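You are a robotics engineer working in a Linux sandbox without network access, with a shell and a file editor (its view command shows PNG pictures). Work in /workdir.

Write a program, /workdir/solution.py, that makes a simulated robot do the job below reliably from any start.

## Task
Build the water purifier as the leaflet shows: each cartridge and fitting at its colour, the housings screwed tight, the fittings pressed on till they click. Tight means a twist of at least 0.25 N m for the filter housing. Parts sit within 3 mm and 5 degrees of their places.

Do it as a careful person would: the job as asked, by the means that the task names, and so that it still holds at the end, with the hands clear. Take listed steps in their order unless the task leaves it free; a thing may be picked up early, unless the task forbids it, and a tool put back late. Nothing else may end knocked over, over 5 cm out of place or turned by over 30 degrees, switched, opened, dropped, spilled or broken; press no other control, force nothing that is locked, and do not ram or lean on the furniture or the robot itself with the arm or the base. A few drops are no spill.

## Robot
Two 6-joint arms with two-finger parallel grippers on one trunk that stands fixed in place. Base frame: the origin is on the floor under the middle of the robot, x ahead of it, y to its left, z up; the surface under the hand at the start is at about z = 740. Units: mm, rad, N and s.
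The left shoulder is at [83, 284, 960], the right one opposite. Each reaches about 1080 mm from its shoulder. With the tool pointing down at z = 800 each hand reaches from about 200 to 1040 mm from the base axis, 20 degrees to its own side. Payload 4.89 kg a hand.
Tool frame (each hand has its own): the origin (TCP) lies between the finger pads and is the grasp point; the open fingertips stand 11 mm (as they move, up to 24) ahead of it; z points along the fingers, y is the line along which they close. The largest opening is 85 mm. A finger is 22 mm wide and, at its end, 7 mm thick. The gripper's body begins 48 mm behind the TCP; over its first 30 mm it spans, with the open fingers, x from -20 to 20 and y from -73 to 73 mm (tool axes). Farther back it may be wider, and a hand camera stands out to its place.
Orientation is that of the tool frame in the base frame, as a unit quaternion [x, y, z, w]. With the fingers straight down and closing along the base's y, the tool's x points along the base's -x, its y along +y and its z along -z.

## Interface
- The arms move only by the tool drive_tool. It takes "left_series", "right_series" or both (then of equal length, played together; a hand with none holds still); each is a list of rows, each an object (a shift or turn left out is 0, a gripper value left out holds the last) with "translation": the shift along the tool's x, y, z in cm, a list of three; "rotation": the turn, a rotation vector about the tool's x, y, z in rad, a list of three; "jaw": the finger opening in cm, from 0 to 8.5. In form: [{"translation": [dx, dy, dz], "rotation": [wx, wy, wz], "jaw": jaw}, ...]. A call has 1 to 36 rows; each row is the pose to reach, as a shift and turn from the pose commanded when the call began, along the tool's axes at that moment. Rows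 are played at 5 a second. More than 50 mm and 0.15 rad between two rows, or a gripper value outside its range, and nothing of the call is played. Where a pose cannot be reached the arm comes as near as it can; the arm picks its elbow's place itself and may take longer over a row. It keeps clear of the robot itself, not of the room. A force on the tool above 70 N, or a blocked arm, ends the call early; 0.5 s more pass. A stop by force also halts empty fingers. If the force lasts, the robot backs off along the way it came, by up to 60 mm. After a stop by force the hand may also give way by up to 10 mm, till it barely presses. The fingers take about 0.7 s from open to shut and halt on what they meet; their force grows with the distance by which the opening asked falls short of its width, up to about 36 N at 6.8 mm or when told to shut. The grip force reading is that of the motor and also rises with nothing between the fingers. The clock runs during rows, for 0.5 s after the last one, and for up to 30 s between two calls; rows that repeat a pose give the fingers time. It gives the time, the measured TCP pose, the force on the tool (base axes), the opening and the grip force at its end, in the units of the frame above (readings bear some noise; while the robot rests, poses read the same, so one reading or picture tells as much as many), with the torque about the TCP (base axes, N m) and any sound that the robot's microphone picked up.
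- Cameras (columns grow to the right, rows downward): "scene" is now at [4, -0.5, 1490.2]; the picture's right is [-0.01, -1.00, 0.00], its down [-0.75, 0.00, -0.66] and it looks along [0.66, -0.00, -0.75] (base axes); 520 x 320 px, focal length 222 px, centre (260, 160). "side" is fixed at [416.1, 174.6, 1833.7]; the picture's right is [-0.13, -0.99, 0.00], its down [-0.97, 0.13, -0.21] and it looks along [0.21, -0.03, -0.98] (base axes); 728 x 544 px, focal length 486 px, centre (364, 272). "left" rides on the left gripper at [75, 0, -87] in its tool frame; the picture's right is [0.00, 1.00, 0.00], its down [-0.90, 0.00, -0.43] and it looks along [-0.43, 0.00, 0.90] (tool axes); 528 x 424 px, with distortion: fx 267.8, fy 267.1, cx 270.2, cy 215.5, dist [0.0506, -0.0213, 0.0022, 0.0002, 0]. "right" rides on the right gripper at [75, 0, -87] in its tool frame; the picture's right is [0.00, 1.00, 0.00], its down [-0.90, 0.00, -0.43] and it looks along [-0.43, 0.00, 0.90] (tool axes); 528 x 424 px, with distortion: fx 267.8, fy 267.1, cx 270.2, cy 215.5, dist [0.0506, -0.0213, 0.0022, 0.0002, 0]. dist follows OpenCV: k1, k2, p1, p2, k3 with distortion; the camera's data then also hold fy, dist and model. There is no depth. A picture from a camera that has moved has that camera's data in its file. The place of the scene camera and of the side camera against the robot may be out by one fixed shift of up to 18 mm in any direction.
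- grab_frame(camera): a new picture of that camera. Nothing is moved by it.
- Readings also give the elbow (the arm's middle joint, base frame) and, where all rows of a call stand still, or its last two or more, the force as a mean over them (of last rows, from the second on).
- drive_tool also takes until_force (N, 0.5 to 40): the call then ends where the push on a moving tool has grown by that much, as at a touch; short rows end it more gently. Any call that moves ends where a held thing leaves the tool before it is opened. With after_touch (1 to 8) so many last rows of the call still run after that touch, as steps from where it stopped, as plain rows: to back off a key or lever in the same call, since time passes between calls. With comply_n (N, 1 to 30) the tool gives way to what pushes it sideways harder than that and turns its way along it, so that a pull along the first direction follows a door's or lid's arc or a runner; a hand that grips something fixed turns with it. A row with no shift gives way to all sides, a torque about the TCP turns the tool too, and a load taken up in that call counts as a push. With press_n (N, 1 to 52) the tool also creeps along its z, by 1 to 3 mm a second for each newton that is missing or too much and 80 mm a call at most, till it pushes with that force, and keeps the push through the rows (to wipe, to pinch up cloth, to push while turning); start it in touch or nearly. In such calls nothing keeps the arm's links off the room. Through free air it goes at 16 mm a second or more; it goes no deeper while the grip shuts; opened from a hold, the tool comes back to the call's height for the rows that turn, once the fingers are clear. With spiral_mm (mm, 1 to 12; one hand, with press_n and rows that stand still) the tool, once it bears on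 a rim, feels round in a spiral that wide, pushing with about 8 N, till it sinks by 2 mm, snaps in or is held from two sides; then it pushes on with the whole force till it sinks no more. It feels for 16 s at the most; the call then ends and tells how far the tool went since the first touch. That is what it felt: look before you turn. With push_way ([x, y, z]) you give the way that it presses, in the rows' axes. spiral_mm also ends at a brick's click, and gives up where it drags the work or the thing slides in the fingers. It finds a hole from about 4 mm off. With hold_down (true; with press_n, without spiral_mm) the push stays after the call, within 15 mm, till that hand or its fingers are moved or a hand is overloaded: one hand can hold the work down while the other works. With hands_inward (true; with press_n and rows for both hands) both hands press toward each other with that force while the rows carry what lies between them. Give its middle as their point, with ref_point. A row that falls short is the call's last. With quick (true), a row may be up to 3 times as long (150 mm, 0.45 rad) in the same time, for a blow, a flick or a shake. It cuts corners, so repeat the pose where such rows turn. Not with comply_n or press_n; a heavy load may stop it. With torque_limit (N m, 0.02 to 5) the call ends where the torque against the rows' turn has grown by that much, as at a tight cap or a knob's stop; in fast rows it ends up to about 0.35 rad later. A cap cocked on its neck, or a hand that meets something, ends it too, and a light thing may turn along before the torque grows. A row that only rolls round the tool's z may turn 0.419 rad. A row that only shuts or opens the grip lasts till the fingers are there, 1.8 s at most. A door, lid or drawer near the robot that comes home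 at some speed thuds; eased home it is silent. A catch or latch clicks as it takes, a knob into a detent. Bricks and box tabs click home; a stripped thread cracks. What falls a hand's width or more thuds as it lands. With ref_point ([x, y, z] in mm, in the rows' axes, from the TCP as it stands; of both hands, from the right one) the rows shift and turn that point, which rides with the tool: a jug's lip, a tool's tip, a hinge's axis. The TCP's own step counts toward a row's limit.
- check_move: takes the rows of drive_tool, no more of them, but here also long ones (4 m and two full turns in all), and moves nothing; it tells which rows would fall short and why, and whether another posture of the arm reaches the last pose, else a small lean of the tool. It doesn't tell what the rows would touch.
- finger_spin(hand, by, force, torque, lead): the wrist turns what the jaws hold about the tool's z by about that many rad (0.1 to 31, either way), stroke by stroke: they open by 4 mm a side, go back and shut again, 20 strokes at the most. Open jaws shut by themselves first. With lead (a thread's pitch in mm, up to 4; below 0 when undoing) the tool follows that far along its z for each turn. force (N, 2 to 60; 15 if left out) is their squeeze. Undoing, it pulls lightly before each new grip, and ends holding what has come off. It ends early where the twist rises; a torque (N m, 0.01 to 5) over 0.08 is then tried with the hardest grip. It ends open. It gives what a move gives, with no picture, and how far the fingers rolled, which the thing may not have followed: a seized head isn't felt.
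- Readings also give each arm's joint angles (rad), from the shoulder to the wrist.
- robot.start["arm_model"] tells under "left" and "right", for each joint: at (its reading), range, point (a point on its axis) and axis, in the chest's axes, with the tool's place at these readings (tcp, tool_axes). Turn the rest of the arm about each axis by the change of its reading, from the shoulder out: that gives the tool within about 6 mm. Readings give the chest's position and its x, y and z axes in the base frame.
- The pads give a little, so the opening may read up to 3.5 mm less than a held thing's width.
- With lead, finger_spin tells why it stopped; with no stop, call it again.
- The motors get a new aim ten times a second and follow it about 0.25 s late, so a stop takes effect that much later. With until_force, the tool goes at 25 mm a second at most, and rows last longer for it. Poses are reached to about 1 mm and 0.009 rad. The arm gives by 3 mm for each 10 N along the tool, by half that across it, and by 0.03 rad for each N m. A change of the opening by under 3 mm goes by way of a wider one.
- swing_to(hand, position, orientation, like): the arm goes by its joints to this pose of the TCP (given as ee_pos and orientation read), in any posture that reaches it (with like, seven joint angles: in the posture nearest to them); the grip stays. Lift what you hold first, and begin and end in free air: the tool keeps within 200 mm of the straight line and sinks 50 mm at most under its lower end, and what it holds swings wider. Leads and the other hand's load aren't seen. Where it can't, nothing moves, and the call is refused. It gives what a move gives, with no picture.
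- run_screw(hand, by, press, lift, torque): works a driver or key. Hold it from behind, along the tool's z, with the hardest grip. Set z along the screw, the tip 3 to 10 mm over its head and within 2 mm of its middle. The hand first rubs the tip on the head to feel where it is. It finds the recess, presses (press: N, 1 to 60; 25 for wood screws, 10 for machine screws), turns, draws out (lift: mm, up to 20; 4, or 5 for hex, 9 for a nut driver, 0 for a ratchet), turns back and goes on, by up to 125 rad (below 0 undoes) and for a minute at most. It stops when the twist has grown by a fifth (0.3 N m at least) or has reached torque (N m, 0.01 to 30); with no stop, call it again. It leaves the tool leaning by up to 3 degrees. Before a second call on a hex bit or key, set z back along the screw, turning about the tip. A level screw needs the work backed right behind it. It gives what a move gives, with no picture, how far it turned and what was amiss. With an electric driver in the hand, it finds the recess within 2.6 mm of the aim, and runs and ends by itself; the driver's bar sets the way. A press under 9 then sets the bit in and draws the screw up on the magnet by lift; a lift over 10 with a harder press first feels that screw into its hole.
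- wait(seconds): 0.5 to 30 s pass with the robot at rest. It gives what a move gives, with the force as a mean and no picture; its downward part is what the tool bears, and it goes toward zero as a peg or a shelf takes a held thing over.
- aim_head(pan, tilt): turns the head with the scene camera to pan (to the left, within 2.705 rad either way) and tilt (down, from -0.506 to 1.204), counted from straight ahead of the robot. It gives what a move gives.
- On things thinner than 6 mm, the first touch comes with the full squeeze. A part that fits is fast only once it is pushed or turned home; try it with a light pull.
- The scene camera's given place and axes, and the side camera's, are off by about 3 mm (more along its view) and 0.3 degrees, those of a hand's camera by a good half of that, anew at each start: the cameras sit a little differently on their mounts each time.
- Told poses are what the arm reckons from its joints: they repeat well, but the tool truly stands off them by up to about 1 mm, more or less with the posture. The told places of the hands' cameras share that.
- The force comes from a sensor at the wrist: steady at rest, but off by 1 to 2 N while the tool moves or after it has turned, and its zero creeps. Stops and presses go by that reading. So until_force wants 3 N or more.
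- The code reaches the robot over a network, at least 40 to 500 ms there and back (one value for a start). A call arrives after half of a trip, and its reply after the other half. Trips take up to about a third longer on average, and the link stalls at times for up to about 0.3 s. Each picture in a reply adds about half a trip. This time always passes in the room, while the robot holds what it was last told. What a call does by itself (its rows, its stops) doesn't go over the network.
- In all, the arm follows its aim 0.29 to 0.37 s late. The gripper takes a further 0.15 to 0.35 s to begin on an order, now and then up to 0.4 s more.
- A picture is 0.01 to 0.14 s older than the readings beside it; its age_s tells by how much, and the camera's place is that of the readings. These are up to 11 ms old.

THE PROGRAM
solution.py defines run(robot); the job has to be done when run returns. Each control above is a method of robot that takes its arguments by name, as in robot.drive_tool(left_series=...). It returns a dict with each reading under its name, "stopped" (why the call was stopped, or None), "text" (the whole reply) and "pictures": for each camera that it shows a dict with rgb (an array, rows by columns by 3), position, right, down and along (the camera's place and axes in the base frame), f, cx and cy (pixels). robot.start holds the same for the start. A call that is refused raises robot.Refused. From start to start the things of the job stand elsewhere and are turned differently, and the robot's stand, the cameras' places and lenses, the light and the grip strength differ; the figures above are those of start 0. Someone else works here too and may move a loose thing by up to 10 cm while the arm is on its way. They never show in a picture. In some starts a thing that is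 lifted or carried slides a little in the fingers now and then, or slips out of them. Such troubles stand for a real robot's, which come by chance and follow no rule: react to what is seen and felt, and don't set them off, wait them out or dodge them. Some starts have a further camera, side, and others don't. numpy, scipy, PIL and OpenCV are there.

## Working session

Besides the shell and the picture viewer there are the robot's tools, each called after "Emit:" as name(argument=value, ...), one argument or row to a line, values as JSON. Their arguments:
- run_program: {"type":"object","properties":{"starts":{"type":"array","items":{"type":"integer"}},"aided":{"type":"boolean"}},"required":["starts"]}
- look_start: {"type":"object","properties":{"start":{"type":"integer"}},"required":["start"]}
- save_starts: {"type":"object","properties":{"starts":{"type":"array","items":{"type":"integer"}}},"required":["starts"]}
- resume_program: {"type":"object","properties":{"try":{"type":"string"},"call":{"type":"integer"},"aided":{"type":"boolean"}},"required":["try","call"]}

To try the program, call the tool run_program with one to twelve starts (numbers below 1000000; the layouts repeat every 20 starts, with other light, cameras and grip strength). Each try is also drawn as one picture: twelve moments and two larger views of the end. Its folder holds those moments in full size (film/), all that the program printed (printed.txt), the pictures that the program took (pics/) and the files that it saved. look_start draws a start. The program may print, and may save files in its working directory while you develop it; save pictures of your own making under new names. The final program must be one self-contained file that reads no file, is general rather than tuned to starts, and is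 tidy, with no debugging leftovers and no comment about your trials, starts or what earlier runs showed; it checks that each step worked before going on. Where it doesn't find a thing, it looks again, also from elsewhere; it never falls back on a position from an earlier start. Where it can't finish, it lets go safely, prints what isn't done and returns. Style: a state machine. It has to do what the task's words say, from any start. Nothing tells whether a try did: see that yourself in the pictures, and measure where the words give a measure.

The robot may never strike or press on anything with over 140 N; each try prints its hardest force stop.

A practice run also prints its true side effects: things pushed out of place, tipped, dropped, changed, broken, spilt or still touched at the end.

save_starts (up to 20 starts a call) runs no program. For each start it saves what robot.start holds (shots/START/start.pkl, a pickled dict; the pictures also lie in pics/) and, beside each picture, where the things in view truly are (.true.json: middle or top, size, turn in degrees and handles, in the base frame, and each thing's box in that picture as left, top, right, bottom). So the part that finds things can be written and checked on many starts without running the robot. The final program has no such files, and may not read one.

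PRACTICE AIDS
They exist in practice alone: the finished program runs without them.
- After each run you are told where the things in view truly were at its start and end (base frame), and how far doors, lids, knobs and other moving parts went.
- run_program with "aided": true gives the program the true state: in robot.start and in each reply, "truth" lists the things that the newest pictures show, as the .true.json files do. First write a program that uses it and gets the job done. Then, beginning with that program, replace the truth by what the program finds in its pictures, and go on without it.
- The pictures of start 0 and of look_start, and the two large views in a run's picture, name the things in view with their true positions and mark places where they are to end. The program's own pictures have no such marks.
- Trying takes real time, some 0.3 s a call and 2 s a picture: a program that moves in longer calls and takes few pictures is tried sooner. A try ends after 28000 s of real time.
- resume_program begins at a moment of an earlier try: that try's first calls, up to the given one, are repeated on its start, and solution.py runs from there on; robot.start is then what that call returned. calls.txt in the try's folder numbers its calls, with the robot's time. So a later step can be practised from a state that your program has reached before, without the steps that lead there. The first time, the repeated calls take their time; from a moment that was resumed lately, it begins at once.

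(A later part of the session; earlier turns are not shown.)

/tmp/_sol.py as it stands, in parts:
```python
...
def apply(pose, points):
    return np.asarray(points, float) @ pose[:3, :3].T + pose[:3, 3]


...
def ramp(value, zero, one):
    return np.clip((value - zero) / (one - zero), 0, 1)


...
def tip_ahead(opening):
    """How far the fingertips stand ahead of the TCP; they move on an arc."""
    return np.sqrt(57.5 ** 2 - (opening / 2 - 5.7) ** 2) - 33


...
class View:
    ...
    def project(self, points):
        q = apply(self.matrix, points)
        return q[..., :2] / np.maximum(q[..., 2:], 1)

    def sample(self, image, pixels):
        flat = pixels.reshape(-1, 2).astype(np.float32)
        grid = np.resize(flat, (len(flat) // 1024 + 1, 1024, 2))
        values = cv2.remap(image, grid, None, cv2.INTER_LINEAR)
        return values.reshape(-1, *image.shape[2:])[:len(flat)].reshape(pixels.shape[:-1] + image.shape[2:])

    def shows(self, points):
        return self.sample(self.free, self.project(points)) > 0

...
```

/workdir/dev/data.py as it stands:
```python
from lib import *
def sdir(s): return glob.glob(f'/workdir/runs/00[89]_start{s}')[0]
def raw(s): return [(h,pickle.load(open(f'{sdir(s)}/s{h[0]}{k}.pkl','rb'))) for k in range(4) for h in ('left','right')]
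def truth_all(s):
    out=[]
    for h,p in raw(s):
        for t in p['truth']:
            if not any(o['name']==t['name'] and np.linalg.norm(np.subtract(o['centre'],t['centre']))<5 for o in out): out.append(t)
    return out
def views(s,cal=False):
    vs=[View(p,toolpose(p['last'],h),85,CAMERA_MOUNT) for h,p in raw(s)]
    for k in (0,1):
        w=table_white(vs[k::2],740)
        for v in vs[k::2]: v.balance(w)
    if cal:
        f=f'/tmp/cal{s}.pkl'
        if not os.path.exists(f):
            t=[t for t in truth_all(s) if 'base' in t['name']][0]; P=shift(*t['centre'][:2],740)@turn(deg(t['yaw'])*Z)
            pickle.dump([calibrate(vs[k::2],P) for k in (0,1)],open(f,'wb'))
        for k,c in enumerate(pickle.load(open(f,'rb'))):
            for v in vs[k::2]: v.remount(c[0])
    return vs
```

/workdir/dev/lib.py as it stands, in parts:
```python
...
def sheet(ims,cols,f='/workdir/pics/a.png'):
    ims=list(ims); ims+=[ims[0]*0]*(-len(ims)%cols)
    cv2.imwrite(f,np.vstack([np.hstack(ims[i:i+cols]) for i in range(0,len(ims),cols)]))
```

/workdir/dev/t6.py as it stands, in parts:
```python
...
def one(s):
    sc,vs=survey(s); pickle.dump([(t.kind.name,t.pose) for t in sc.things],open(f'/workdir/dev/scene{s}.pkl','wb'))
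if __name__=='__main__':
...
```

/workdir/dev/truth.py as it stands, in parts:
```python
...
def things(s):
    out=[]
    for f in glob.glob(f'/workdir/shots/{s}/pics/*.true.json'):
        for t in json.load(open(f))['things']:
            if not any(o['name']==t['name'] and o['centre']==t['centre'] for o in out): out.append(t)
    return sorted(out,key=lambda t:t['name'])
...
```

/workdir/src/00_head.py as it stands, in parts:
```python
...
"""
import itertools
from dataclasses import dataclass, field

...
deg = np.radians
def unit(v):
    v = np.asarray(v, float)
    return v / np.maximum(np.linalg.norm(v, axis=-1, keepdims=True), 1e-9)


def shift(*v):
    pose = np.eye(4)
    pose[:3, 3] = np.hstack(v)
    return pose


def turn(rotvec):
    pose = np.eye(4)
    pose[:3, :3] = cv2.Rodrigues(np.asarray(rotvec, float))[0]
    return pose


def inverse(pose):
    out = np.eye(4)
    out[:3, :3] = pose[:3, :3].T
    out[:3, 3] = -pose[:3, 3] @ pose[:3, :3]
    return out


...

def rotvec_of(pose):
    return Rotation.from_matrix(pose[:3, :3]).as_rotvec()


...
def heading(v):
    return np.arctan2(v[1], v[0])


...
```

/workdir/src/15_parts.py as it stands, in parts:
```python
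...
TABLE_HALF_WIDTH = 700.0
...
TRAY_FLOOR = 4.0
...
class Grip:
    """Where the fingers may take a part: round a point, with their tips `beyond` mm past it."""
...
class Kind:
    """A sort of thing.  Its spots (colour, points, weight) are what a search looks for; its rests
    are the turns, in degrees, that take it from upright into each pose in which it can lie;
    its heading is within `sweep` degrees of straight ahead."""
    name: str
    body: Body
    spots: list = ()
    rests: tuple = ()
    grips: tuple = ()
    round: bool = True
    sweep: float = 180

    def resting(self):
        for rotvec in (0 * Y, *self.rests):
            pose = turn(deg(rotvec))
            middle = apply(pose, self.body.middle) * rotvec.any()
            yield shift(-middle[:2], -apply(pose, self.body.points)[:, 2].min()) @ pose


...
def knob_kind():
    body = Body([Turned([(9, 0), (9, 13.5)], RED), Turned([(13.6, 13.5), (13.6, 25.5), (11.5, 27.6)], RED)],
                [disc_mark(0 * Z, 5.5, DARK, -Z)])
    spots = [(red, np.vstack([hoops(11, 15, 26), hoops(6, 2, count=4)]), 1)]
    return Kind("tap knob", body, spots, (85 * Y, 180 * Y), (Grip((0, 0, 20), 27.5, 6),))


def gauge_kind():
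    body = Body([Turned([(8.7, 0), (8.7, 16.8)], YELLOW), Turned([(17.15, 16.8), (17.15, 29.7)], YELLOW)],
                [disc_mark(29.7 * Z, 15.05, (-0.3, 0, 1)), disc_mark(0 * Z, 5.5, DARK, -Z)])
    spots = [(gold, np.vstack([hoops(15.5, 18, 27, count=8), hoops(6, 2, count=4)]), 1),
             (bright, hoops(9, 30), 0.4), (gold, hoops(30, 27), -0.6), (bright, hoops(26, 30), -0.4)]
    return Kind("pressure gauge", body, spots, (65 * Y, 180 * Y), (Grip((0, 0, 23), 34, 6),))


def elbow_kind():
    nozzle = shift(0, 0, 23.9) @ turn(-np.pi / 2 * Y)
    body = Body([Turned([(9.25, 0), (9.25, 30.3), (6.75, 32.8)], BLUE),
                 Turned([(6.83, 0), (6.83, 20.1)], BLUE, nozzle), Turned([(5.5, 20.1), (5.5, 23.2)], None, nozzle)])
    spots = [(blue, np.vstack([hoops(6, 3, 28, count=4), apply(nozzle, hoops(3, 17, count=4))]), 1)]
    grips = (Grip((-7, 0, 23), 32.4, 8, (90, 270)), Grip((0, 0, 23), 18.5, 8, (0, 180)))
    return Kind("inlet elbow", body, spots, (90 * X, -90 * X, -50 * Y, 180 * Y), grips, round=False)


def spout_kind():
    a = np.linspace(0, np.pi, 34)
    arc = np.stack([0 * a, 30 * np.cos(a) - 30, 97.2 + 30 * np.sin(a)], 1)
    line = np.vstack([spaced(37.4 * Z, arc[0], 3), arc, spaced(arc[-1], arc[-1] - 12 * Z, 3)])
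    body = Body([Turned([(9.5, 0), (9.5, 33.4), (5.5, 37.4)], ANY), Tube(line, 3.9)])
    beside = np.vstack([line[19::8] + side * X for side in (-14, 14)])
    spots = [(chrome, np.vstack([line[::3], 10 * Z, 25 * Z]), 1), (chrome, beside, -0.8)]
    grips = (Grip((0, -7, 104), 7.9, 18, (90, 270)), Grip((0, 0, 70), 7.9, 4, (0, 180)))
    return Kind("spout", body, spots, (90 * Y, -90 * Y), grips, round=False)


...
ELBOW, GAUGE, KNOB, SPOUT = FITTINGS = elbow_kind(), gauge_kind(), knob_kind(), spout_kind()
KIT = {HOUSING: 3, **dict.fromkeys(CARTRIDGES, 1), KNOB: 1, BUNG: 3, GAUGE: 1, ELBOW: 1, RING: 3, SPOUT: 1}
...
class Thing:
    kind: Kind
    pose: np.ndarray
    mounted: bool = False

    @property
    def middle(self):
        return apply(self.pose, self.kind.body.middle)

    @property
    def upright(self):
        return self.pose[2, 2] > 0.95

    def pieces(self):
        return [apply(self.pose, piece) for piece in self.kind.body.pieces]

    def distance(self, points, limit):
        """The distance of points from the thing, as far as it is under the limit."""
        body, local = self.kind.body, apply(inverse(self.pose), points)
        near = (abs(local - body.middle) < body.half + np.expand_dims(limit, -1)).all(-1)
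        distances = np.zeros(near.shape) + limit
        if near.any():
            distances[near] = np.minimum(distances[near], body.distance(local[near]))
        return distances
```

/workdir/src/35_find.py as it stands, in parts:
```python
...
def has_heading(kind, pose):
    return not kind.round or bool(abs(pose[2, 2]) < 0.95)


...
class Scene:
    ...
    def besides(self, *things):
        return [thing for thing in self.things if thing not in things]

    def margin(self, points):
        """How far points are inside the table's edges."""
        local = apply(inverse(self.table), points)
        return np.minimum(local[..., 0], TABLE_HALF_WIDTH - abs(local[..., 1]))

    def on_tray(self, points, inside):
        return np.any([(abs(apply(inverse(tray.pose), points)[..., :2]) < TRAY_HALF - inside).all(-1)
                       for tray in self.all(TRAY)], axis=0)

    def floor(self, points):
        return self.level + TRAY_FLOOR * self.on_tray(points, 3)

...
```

```bash
cd /workdir/dev && ls ../runs/003_start0 | grep -i pkl | tr '\n' ' '; cat > t8.py <<'E'
from data import *
def top(v,c,R=22,z=5):
    g=np.mgrid[R:-R:-1/z,R:-R:-1/z]; P=np.dstack([g[0]+c[0],g[1]+c[1],g[0]*0+c[2]])
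    return np.clip(v.sample(v.rgb,v.project(P))[:,:,::-1]*120,0,255).astype(np.uint8)
ims=[]
for s in range(21,33):
    vs=views(s,True); sc=dict(pickle.load(open(f'scene{s}.pkl','rb')))
    for n,h in (('pressure gauge',29.7),('tap knob',27.6)):
        c=apply(sc[n],h*Z); v=min([v for v in vs if v.shows(c[None])[0]],key=lambda v:np.linalg.norm(v.eye-c))
        im=top(v,c,z=4); t=[t for t in truth_all(s) if t['name']==n][0]; cv2.putText(im,f"{s} {t['yaw']:.0f}",(2,12),0,.45,(255,0,255)); ims.append(im)
sheet(ims,8)
E
OMP_NUM_THREADS=1 python t8.py
```

```text
base_l0.pkl base_l1.pkl base_l2.pkl base_l3.pkl base_l4.pkl base_l5.pkl base_l6.pkl base_r0.pkl base_r1.pkl base_r2.pkl base_r3.pkl base_r4.pkl base_r5.pkl bung_l0.pkl bung_l1.pkl bung_l2.pkl carb_r0.pkl carb_r1.pkl carb_r2.pkl elbow_r0.pkl elbow_r1.pkl elbow_r2.pkl gauge_r0.pkl gauge_r1.pkl gauge_r2.pkl grip0.pkl grip1.pkl grip2.pkl grip3.pkl grip4.pkl hous_l0.pkl hous_l1.pkl hous_l2.pkl knob_r0.pkl knob_r1.pkl knob_r2.pkl ring_l0.pkl ring_l1.pkl ring_l2.pkl ring_l3.pkl self0.pkl self25.pkl self58.pkl spout_r0.pkl spout_r1.pkl spout_r2.pkl spout_r3.pkl spout_r4.pkl 
```

View /workdir/pics/a.png

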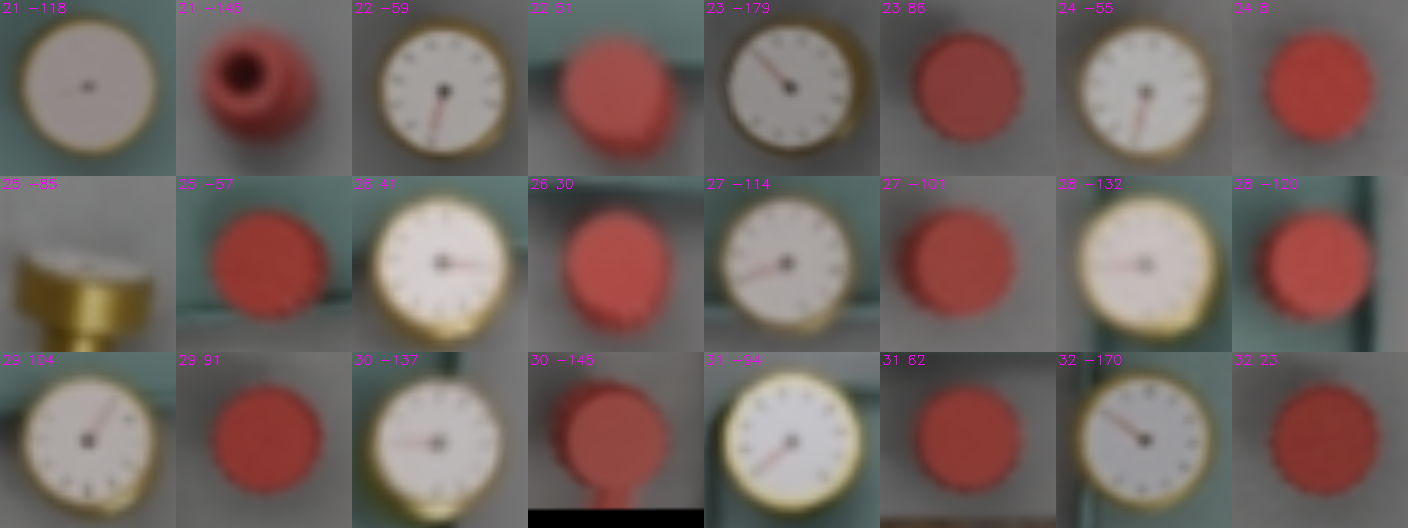

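```bash
cd /workdir && cat > src/22_arm.py <<'E'


def hand_balls(opening):
    """Balls (x, y, z, radius) in the tool frame that together hold the gripper and its camera."""
    gap, tip = opening / 2, tip_ahead(opening)
    knuckle, knee = (0, gap + 17, tip - 53, 14), (0, 51 + 0.11 * opening, -60 - 0.26 * opening, 14)
    finger = np.array([
        *[(x, gap + 3.5, tip - 3.5, 3.5) for x in (-7.5, 0, 7.5)],
        *[(x, gap + r, tip - z, r) for x in (-4.5, 4.5) for z, r in ((12, 6.5), (22, 7), (33, 7))],
        *[(x, gap + 8, tip - 49, 9) for x in (-11, 11)],
        *np.linspace(knuckle, knee, 3), (0, 14, -68, 19), (0, 40, -90, 22), (-40, 8, -105, 20)])
    body = [(0, 0, z, 44) for z in (-105, -140, -175, -210)] + [(80, 0, -104, 30), (52, 0, -125, 20)]
    return np.vstack([finger, finger * (1, -1, 1, 1), body])


def carried(poses, balls):
    """The balls as they stand at each of the poses."""
    points = balls[:, :3] @ poses[..., :3, :3].swapaxes(-1, -2) + poses[..., None, :3, 3]
    return np.concatenate([points, np.broadcast_to(balls[:, 3:], points[..., :1].shape)], -1)


class Arm:
    """The geometry of one arm with its elbow up.  Its methods take arrays of tool poses."""
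    TOOL, LINK, OFFSET = 242.0, 100.0, 134.0
    FOLDED, STRETCHED = 190.0, 812.0
    ROLL = 2.95

    def __init__(self, root):
        self.root, self.side = root, np.sign(root[1])

    def wrist(self, positions, axes):
        """The wrist's last pivot, the way of the link before it, and the normal of the arm's plane."""
        pivot = positions - self.TOOL * axes
        x, y = np.moveaxis(pivot - self.root, -1, 0)[:2]
        pan = np.arctan2(y, x) + self.side * np.arcsin(self.OFFSET / np.hypot(x, y).clip(self.OFFSET))
        normal = np.stack([-np.sin(pan), np.cos(pan), 0 * pan], -1)
        return pivot, unit(np.cross(axes, normal)), normal

    def roll(self, tools):
        """The angle of the last joint; it falls as the tool turns about its z."""
        link = self.wrist(tools[..., :3, 3], tools[..., :3, 2])[1]
        return np.arctan2(-(link * tools[..., :3, 1]).sum(-1), -(link * tools[..., :3, 0]).sum(-1))

    def rolled(self, positions, axes, rolls):
        """The tool poses with these positions, z axes and angles of the last joint."""
        link = self.wrist(positions, axes)[1]
        x = np.sin(rolls)[..., None] * np.cross(axes, link) - np.cos(rolls)[..., None] * link
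        tools = np.zeros(x.shape[:-1] + (4, 4))
        tools[..., :3, :] = np.stack(np.broadcast_arrays(x, np.cross(axes, x), axes, positions), -1)
        tools[..., 3, 3] = 1
        return tools

    def strain(self, tools):
        """A cost that grows near the arm's limits and is endless beyond them."""
        pivot, link, normal = self.wrist(tools[..., :3, 3], tools[..., :3, 2])
        span = np.linalg.norm(np.cross(pivot - self.LINK * link - self.root, normal), axis=-1)
        roll, sideways = abs(self.roll(tools)), abs((tools[..., :3, 2] * normal).sum(-1))
        shares = np.array([ramp(span, 740, self.STRETCHED), ramp(span, 300, self.FOLDED),
                           ramp(roll, 2.6, self.ROLL), ramp(sideways, 0.6, 0.88)])
        return np.where(shares.max(0) < 1, (shares ** 2).sum(0), np.inf)

    def wrist_balls(self, tools):
        pivot, link, normal = self.wrist(tools[..., :3, 3], tools[..., :3, 2])
        points = np.stack([pivot] + [pivot - self.LINK * link + self.side * d * normal for d in (0, 70, 140)], -2)
        return np.concatenate([points, np.full(points[..., :1].shape, 58)], -1)

    def balls(self, tools, of_hand):
        return np.concatenate([carried(tools, of_hand), self.wrist_balls(tools)], -2)

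    def within_reach(self, tool):
        """The nearest pose that the arm reaches on the level line from its root."""
        way = unit((tool[:3, 3] - self.root) * (1, 1, 0))
        tools = np.array([shift(d * way) @ tool for d in sorted(range(-250, 120, 5), key=abs)])
        return tools[np.isfinite(self.strain(tools)).argmax()]

    def line(self, start, end, step, twist):
        """Poses on the straight way to the end, at most a step and a twist apart, with an even roll."""
        def spread(count):
            return self.rolled(np.linspace(start[:3, 3], end[:3, 3], count + 1),
                               unit(np.linspace(start[:3, 2], end[:3, 2], count + 1)),
                               np.linspace(self.roll(start), self.roll(end), count + 1))

        trial = Rotation.from_matrix(spread(16)[:, :3, :3])
        turning = 16 * (trial[1:] * trial[:-1].inv()).magnitude().max()
        return list(spread(int(max(apart(start, end) / step, turning / twist)) + 1)[1:])
E
cat > src/50_plan.py <<'E'


# ------------------------------------------------------------------ planning

ROOMY = 12.0
TIGHT = 2.0
LIFT = 35.0
PLAY = 12.0


@dataclass(eq=False)
class Hold:
    """A way to hold a part: the tool's pose in the part's frame, and how far it backs off to be clear."""
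    width: float
    pose: np.ndarray
    back: float
    family: int

    @property
    def opening(self):
        return self.width + PLAY

    def backed(self, tool, share=1.0):
        return tool @ shift(0, 0, -share * self.back)


@functools.lru_cache(None)
def holds_of(kind):
    """All holds in which the hand clears the part itself.  Those of one family suit the same seat."""
    holds = []
    tilts = {way * tilt for way in (-1, 1) for tilt in (0, 10, 20, 30, 45, 60, 90, 120, 135, 150, 180)}
    for family, (grip, tilt) in enumerate(itertools.product(kind.grips, sorted(tilts))):
        tip = tip_ahead(grip.width)
        for angle in grip.headings:
            pose = (shift(grip.point) @ turn(deg(angle) * Z) @ turn(deg(tilt) * Y) @ FINGERS_DOWN
                    @ shift(0, 0, grip.beyond - tip))
            back = tip - apply(inverse(pose), kind.body.points)[:, 2].min() + 22
            hold = Hold(grip.width, pose, back, 360 * family + angle * kind.keyed)
            balls = carried(np.array([hold.backed(pose, share) for share in np.linspace(0, 1, 8)]),
                            hand_balls(hold.opening))
            if (kind.body.distance(balls[..., :3]) - balls[..., 3]).min() > 4:
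                holds.append(hold)
    return holds


@dataclass
class Plan:
    """A hand takes a thing by a hold and brings it to a goal, which is its seat or a free spot."""
    cost: float
    hand: "Hand"
    thing: Thing
    hold: Hold
    goal: np.ndarray
    mounts: bool = True

    @property
    def grasp(self):
        return self.thing.pose @ self.hold.pose


def cheapest(plans):
    return min((plan for plan in plans if plan and np.isfinite(plan.cost)), key=lambda plan: plan.cost, default=None)


class Planner:
    """Chooses holds, spots and ways that keep a hand clear of the scene and of the other hand."""

    def __init__(self, scene, hands):
        self.scene, self.hands = scene, hands

    def room(self, hand, tools, of_hand, skip, enough):
        """How far the hand stays from everything at each pose, counted up to `enough`."""
        balls = hand.arm.balls(tools, of_hand)
        points, radii = balls[..., :3], balls[..., 3]
        low, high = points.reshape(-1, 3).min(0), points.reshape(-1, 3).max(0)
        gaps = np.minimum(radii + enough, self.scene.from_wall(points))
        for thing in self.scene.besides(skip):
            if np.linalg.norm(thing.middle - thing.middle.clip(low, high)) < thing.kind.body.extent + 60 + enough:
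                level = points[..., 2] - radii - enough < thing.top
                gaps[level] = thing.distance(points[level], gaps[level])
        for other in self.hands:
            if other is not hand:
                gaps = np.minimum(gaps, other.distance_when_parked(points))
        grounded = points[..., 2] - 1.15 * radii - self.scene.level < TRAY_FLOOR
        grounded[grounded] = (points[..., 2] - 1.15 * radii)[grounded] < self.scene.floor(points[grounded])
        return np.where(grounded, 0, gaps - radii).min(-1)

    def costs(self, thing, pose, rise):
        """What it costs each hand, by each hold, to take or leave the thing at a pose and to raise it there."""
        holds = holds_of(thing.kind)
        tools = pose @ np.array([hold.pose for hold in holds])
        lean = np.degrees(np.arccos(np.clip(-tools[:, 2, 2], -1, 1)))
        moves = [-share * np.array([[hold.back] for hold in holds]) * tools[:, :3, 2] for share in (0, 0.3, 0.6, 1)]
        sweeps = np.repeat(tools[:, None], 6, 1)
        sweeps[..., :3, 3] += np.stack(np.broadcast_arrays(*moves, rise / 2 * Z, rise * Z), 1)
        costs = np.array([hand.arm.strain(sweeps).max(1) for hand in self.hands]) + lean / 12
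        costs[:, (lean > 62) | (abs(tools[:, 2, 1]) > 0.25)] = np.inf
        openings = np.array([hold.opening for hold in holds])
        for (k, hand), opening in itertools.product(enumerate(self.hands), set(openings)):
            fair = np.isfinite(costs[k]) & (openings == opening)
            if fair.any():
                room = self.room(hand, sweeps[fair], hand_balls(opening), thing, ROOMY).min(1)
                costs[k, fair] += np.where(room > TIGHT, 4 * ramp(room, ROOMY, TIGHT) ** 2, np.inf)
        return costs

    def pairing(self, thing, taking, goal, leaving):
        """The best plan by the costs of taking the thing and of leaving it at the goal."""
        holds = holds_of(thing.kind)
        poses, families = np.array([hold.pose for hold in holds]), np.array([hold.family for hold in holds])
        alike = np.eye(len(holds)) if has_heading(thing.kind, goal) else families[:, None] == families
        first, second = np.nonzero(alike)
        plans = []
        for k, hand in enumerate(self.hands):
            now, then, last = (hand.arm.roll(tools) for tools in (hand.tool, thing.pose @ poses, goal @ poses))
            costs = taking[k, first] + leaving[k, second] + 0.3 * hand.parked
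            costs += 0.15 * (abs(then[first] - now) + abs(last[second] - then[first]))
            hold, seated = holds[first[costs.argmin()]], holds[second[costs.argmin()]]
            plans.append(Plan(costs.min(), hand, thing, hold, goal @ seated.pose @ inverse(hold.pose)))
        return cheapest(plans)

    def free_spots(self, thing, near, count=5):
        """Places on the bare table with room round them, the handiest first."""
        points = np.mgrid[400:900:12, -500:500:12, self.scene.level:self.scene.level + 1].reshape(3, -1).T
        room = np.minimum(self.scene.margin(points) - 15, 90) * ~self.scene.on_tray(points, 0)
        for other in self.scene.besides(thing):
            room = other.distance(points + 10 * Z, room)
        costs = np.linalg.norm(points - near, axis=1) - 4 * room
        costs[room < thing.kind.body.half[:2].max() + 12] = np.inf
        while count and np.isfinite(costs.min()):
            spot, count = points[costs.argmin()], count - 1
            costs[np.linalg.norm(points - spot, axis=1) < 90] = np.inf
            yield spot

    def stopovers(self, thing, taking, near, rests):
        """Plans that leave the thing at a free spot, resting in one of the given ways."""
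        for spot, rest in itertools.product(self.free_spots(thing, near), rests):
            for angle in range(0, 360, 45 if thing.kind.keyed or has_heading(thing.kind, rest) else 360):
                goal = shift(spot) @ turn(deg(angle) * Z) @ rest
                points = apply(goal, thing.kind.body.points)
                if min(other.distance(points, 10).min() for other in self.scene.besides(thing)) > 8:
                    plan = self.pairing(thing, taking, goal, self.costs(thing, goal, LIFT))
                    if plan:
                        yield replace(plan, mounts=False)

    def mounting(self, things, seat, hover):
        """The best next move that brings one of the things to the seat, or nearer to it."""
        leaving = self.costs(things[0], seat, hover)
        takings = {thing: self.costs(thing, thing.pose, LIFT) for thing in things}

        def direct(thing, taking):
            heading_unknown = thing.kind.keyed and thing.kind.round and not thing.upright
            return None if heading_unknown else self.pairing(thing, taking, seat, leaving)

        def detours(thing):
            standing, *tipped = thing.kind.resting()
            rests = [rest for rest in tipped if rest[2, 2] > -0.5] if thing.pose[2, 2] < -0.5 else [standing]
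            for plan in self.stopovers(thing, takings[thing], (thing.middle + seat[:3, 3]) / 2, rests):
                taking = self.costs(thing, plan.goal, LIFT)
                onward = self.pairing(replace(thing, pose=plan.goal), taking, seat, leaving)
                regrasp = np.inf if rests[0] is standing else taking.min() + 10
                yield replace(plan, cost=plan.cost + (onward.cost if onward else regrasp) + 4)

        best = cheapest(direct(thing, takings[thing]) for thing in things)
        if best and best.cost < 6:
            return best
        free = [thing for thing in things if np.isfinite(takings[thing].min())]
        return cheapest([best, *itertools.chain(*map(detours, free))]) or self.clearing(things)

    def clearing(self, things):
        """A plan that takes away the nearest loose part that stands in the way of one of the things."""
        def gap(other):
            return min(other.distance(thing.middle[None], 100)[0] for thing in things if thing is not other)

        neighbours = [other for other in self.scene.besides(*things) if other.kind in KIT and not other.mounted]
        for other in sorted((other for other in neighbours if gap(other) < 90), key=gap):
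            taking = self.costs(other, other.pose, LIFT)
            plan = cheapest(self.stopovers(other, taking, other.middle, [np.eye(4)] * (other.kind is not SPOUT)))
            if plan:
                return plan
        return None

    def spin(self, hand, tool, hold, thing):
        """The longest range of the last joint through which the hand can turn on the spot."""
        rolls = np.linspace(-2.9, 2.9, 59)
        tools = hand.arm.rolled(tool[:3, 3], tool[:3, 2], rolls)
        room = self.room(hand, tools, hand_balls(hold.opening), thing, ROOMY)
        clear = np.isfinite(hand.arm.strain(tools)) & (room > TIGHT)
        runs = [[roll for roll, _ in run] for free, run in itertools.groupby(zip(rolls, clear), lambda e: e[1]) if free]
        longest = max(runs, key=len, default=[0])
        return longest[0], longest[-1]

    def route(self, hand, goal, of_hand, skip):
        """The corners of the shortest clear way to the goal: straight, or up, across and down again."""
        start, best, least = hand.tool, None, np.inf
        for level in np.arange(min(start[2, 3], goal[2, 3]), 1200, 30):
            raised = [hand.arm.within_reach(shift(0, 0, level - end[2, 3]) @ end)
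                      for end in (start, goal) if level > end[2, 3] + 5]
            corners = [start, *raised, goal]
            tools = np.array(sum((hand.arm.line(a, b, 10, 0.07) for a, b in zip(corners, corners[1:])), [start]))
            if len(tools) > least:
                break
            room = self.room(hand, tools, of_hand, skip, 25)
            passable = room.min() > min(TIGHT, room[0] - 1, room[-1] - 1)
            cost = len(tools) + (((25 - room) / 5) ** 2).sum() + 30 * np.isinf(hand.arm.strain(tools[2:-1])).sum()
            if passable and cost < least:
                best, least = corners[1:], cost
        return best
E
python - <<'E'
import re
def sub(f,a,b,c=1):
    s=open(f).read(); assert a in s,(f,a); open(f,'w').write(s.replace(a,b,c))
f='/workdir/src/00_head.py'
sub(f,'import itertools\nfrom dataclasses import dataclass, field','import enum\nimport functools\nimport itertools\nfrom dataclasses import dataclass, replace')
sub(f,'def rotvec_of','def apart(a, b):\n    return np.linalg.norm(a[:3, 3] - b[:3, 3])\n\n\ndef rotvec_of')
f='/workdir/src/15_parts.py'
sub(f,'''its heading is within `sweep` degrees of straight ahead."""''','''its heading is within `sweep` degrees of straight ahead.  A round thing's outline shows no
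    heading; a keyed part is mounted at the base's heading."""''')
sub(f,'    round: bool = True\n','    round: bool = True\n    keyed: bool = False\n')
sub(f,'(Grip((0, 0, 23), 34, 6),))','(Grip((0, 0, 23), 34, 6),), keyed=True)')
sub(f,'180 * Y), grips, round=False)','180 * Y), grips, round=False, keyed=True)')
sub(f,'-90 * Y), grips, round=False)','-90 * Y), grips, round=False, keyed=True)')
sub(f,'Grip((0, 0, 70), 7.9, 4, (0, 180))','Grip((0, 0, 25), 19, 3, (0, 90, 180, 270))')
sub(f,'''    @property
    def upright''','''    @property
    def top(self):
        return (self.kind.body.points @ self.pose[2, :3]).max() + self.pose[2, 3]

    @property
    def upright''')
f='/workdir/src/35_find.py'
sub(f,'''    def on_tray(''','''    def from_wall(self, points):
        """A wall may stand just beyond the table's left end."""
        return TABLE_HALF_WIDTH + 30 - apply(inverse(self.table), points)[..., 1]

    def on_tray(''')
E
tail -c 200 src/35_find.py | od -c | tail -3; sed -i 's/pickle.dump(\[(t.kind.name,t.pose) for t in sc.things\]/pickle.dump([("table",sc.table)]+[(t.kind.name,t.pose) for t in sc.things]/' dev/t6.py; cd dev; OMP_NUM_THREADS=1 python t6.py | cut -c1-250
```

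```text
0000260       r   e   t   u   r   n       s   e   l   f   .   t   h   i
0000300   n   g   s   [   -   1   ]  \n
0000310
21 11s table [427.  31.] -0.2 leaf [816.  57.] ho 77 ho 72 ho 72 se 77 ca 75 me 80 kn 73/11 bu 83/42 bu 78/36 bu 77/43 ga 72/67 el 68/28 ri 80/42 ri 82/42 ri 79/40 sp 60 [ 19. -29.] -90 t0
22 12s table [ 520. -169.] -0.0 leaf [ 943. -175.] ho 67 ho 65 ho 63 se 96 ca 93 me 94 kn 89/61 bu 90/42 bu 89/40 bu 71/15 ga 80/77 el 89/36 ri 76/44 ri 69/38 ri 71/36 sp 64 [ 19. -32.] -91 t0
24 10s table [328.  31.] -0.0 leaf [733.  17.] ho 74 ho 72 ho 71 se 88 ca 91 me 91 kn 88/66 bu 94/9 bu 92/6 bu 90/52 ga 79/59 el 85/25 ri 81/36 ri 79/35 ri 79/37 sp 56 [ 16. -30.] -91 t0
23 11s table [ 474. -119.] -0.1 leaf [ 890. -151.] ho 61 ho 61 ho 59 se 96 ca 86 me 88 kn 84/60 bu 93/52 bu 84/49 bu 77/46 ga 78/69 el 84/24 ri 71/49 ri 72/49 ri 75 sp 64 [ 18. -31.] -89 t0
25 11s table [379. -20.] -0.1 leaf [818.  28.] ho 73 ho 72 ho 73 se 90 ca 81 me 89 kn 88/64 bu 92/43 bu 89/41 bu 89/40 ga 61/28 el 70/32 ri 79/19 ri 73/18 ri 78/16 sp 54 [ 17. -30.] -86 t0
26 11s table [ 521. -119.] 0.2 leaf [ 965. -122.] ho 75 ho 76 ho 63 se 95 ca 92 me 94 kn 90/58 bu 88/46 bu 77/36 bu 76/33 ga 79/59 el 88/23 ri 74 ri 65 ri 68 sp 59 [ 18. -31.] -89 t0
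27 10s table [ 376. -120.] -0.0 leaf [ 811. -131.] ho 70 ho 67 ho 65 se 85 ca 85 me 85 kn 82/34 bu 92/29 bu 93/25 bu 79/31 ga 77/56 el 69/19 ri 77/31 ri 78/31 ri 74/35 sp 61 [ 19. -31.] -89 t0
28 12s table [ 520. -167.] 0.1 leaf [ 924. -109.] ho 72 ho 68 ho 68 se 92 ca 92 me 91 kn 87/39 bu 89/49 bu 87/44 bu 81/37 ga 83/67 el 76/24 ri 79 ri 72 ri 71 sp 64 [ 19. -33.] -90 t0
29 13s table [475. -19.] -0.0 leaf [893.   2.] ho 74 ho 75 ho 71 se 95 ca 93 me 90 kn 80/53 bu 91/33 bu 84/28 bu 82/19 ga 90/74 el 90/36 ri 82/51 ri 78/48 ri 77/53 sp 62 [ 18. -30.] -87 t0
30 12s table [ 426. -170.] -0.1 leaf [ 860. -117.] ho 68 ho 66 ho 68 se 93 ca 95 me 81 kn 82/53 bu 92/42 bu 91/48 bu 77/35 ga 89/48 el 76/18 ri 75/23 ri 74/22 ri 71/20 sp 50 [ 17. -31.] -93 t0
31 12s table [378.  32.] -0.0 leaf [784.  65.] ho 69 ho 66 ho 63 se 95 ca 93 me 97 kn 82/54 bu 97/8 bu 87/47 bu 87/44 ga 83/73 el 84/35 ri 81/37 ri 79/36 ri 76/37 sp 52 [ 17. -30.] -89 t0
32 13s table [520. -71.] -0.1 leaf [942. -68.] ho 66 ho 65 ho 64 se 83 ca 86 me 91 kn 76/46 bu 94/32 bu 87/39 bu 86/38 ga 82/77 el 74/25 ri 80/58 ri 78/50 ri 72/40 sp 66 [ 20. -31.] -90 t0
33 12s table [ 328. -119.] -0.0 leaf [ 749. -196.] ho 74 ho 69 ho 68 se 95 ca 94 me 92 kn 89/63 bu 94/46 bu 91/43 bu 91/40 ga 88/54 el 84/23 ri 75/36 ri 74/35 ri 71/38 sp 59 [ 16. -30.] -89 t0
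34 12s table [329.  31.] -0.1 leaf [741.  38.] ho 60 ho 61 ho 60 se 77 ca 94 me 91 kn 70/34 bu 91/31 bu 90/28 bu 78/20 ga 73/50 el 60/21 ri 74/27 ri 79/33 ri 76/33 sp 63 [ 16. -30.] -89 t0
35 10s table [328. -70.] -0.1 leaf [720. -63.] ho 74 ho 69 ho 68 se 92 ca 92 me 86 kn 80/34 bu 97/45 bu 89/39 bu 87/35 ga 82/59 el 86/38 ri 78/26 ri 74/21 ri 65/20 sp 58 [ 18. -31.] -90 t0
36 11s table [328. -20.] -0.1 leaf [713. -13.] ho 64 ho 70 ho 67 se 94 ca 87 me 91 kn 88/66 bu 88/40 bu 82/37 bu 86/35 ga 87/73 el 71/29 ri 79/31 ri 74/29 ri 76/28 sp 60 [ 18. -31.] -89 t0
37 10s table [ 377. -170.] -0.1 leaf [ 817. -117.] ho 64 ho 61 ho 62 se 90 ca 91 me 80 kn 79/48 bu 89/37 bu 89/36 bu 85/48 ga 81/60 el 78/35 ri 73/34 ri 72/34 ri 70/32 sp 58 [ 18. -32.] -90 t0
38 12s table [378. -19.] 0.1 leaf [808. -35.] ho 71 ho 72 ho 72 se 87 ca 89 me 91 kn 90/52 bu 93/37 bu 88/33 bu 76/21 ga 81/73 el 83/30 ri 81/37 ri 78/37 ri 74 sp 55 [ 19. -29.] -91 t0
39 11s table [526. -67.] -0.5 leaf [943. -91.] ho 70 ho 66 ho 67 se 94 ca 93 me 82 kn 86/30 bu 88/25 bu 86/22 bu 78/11 ga 85/53 el 89/24 ri 75/60 ri 76/57 ri 70 sp 57 [ 18. -31.] -90 t0
40 12s table [474.  32.] -0.2 leaf [864.  78.] ho 71 ho 72 ho 71 se 90 ca 84 me 92 kn 76/48 bu 94/45 bu 84/35 bu 77/28 ga 76/55 el 83/35 ri 78/54 ri 77/55 ri 79/55 sp 50 [ 20. -30.] -90 t0
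```

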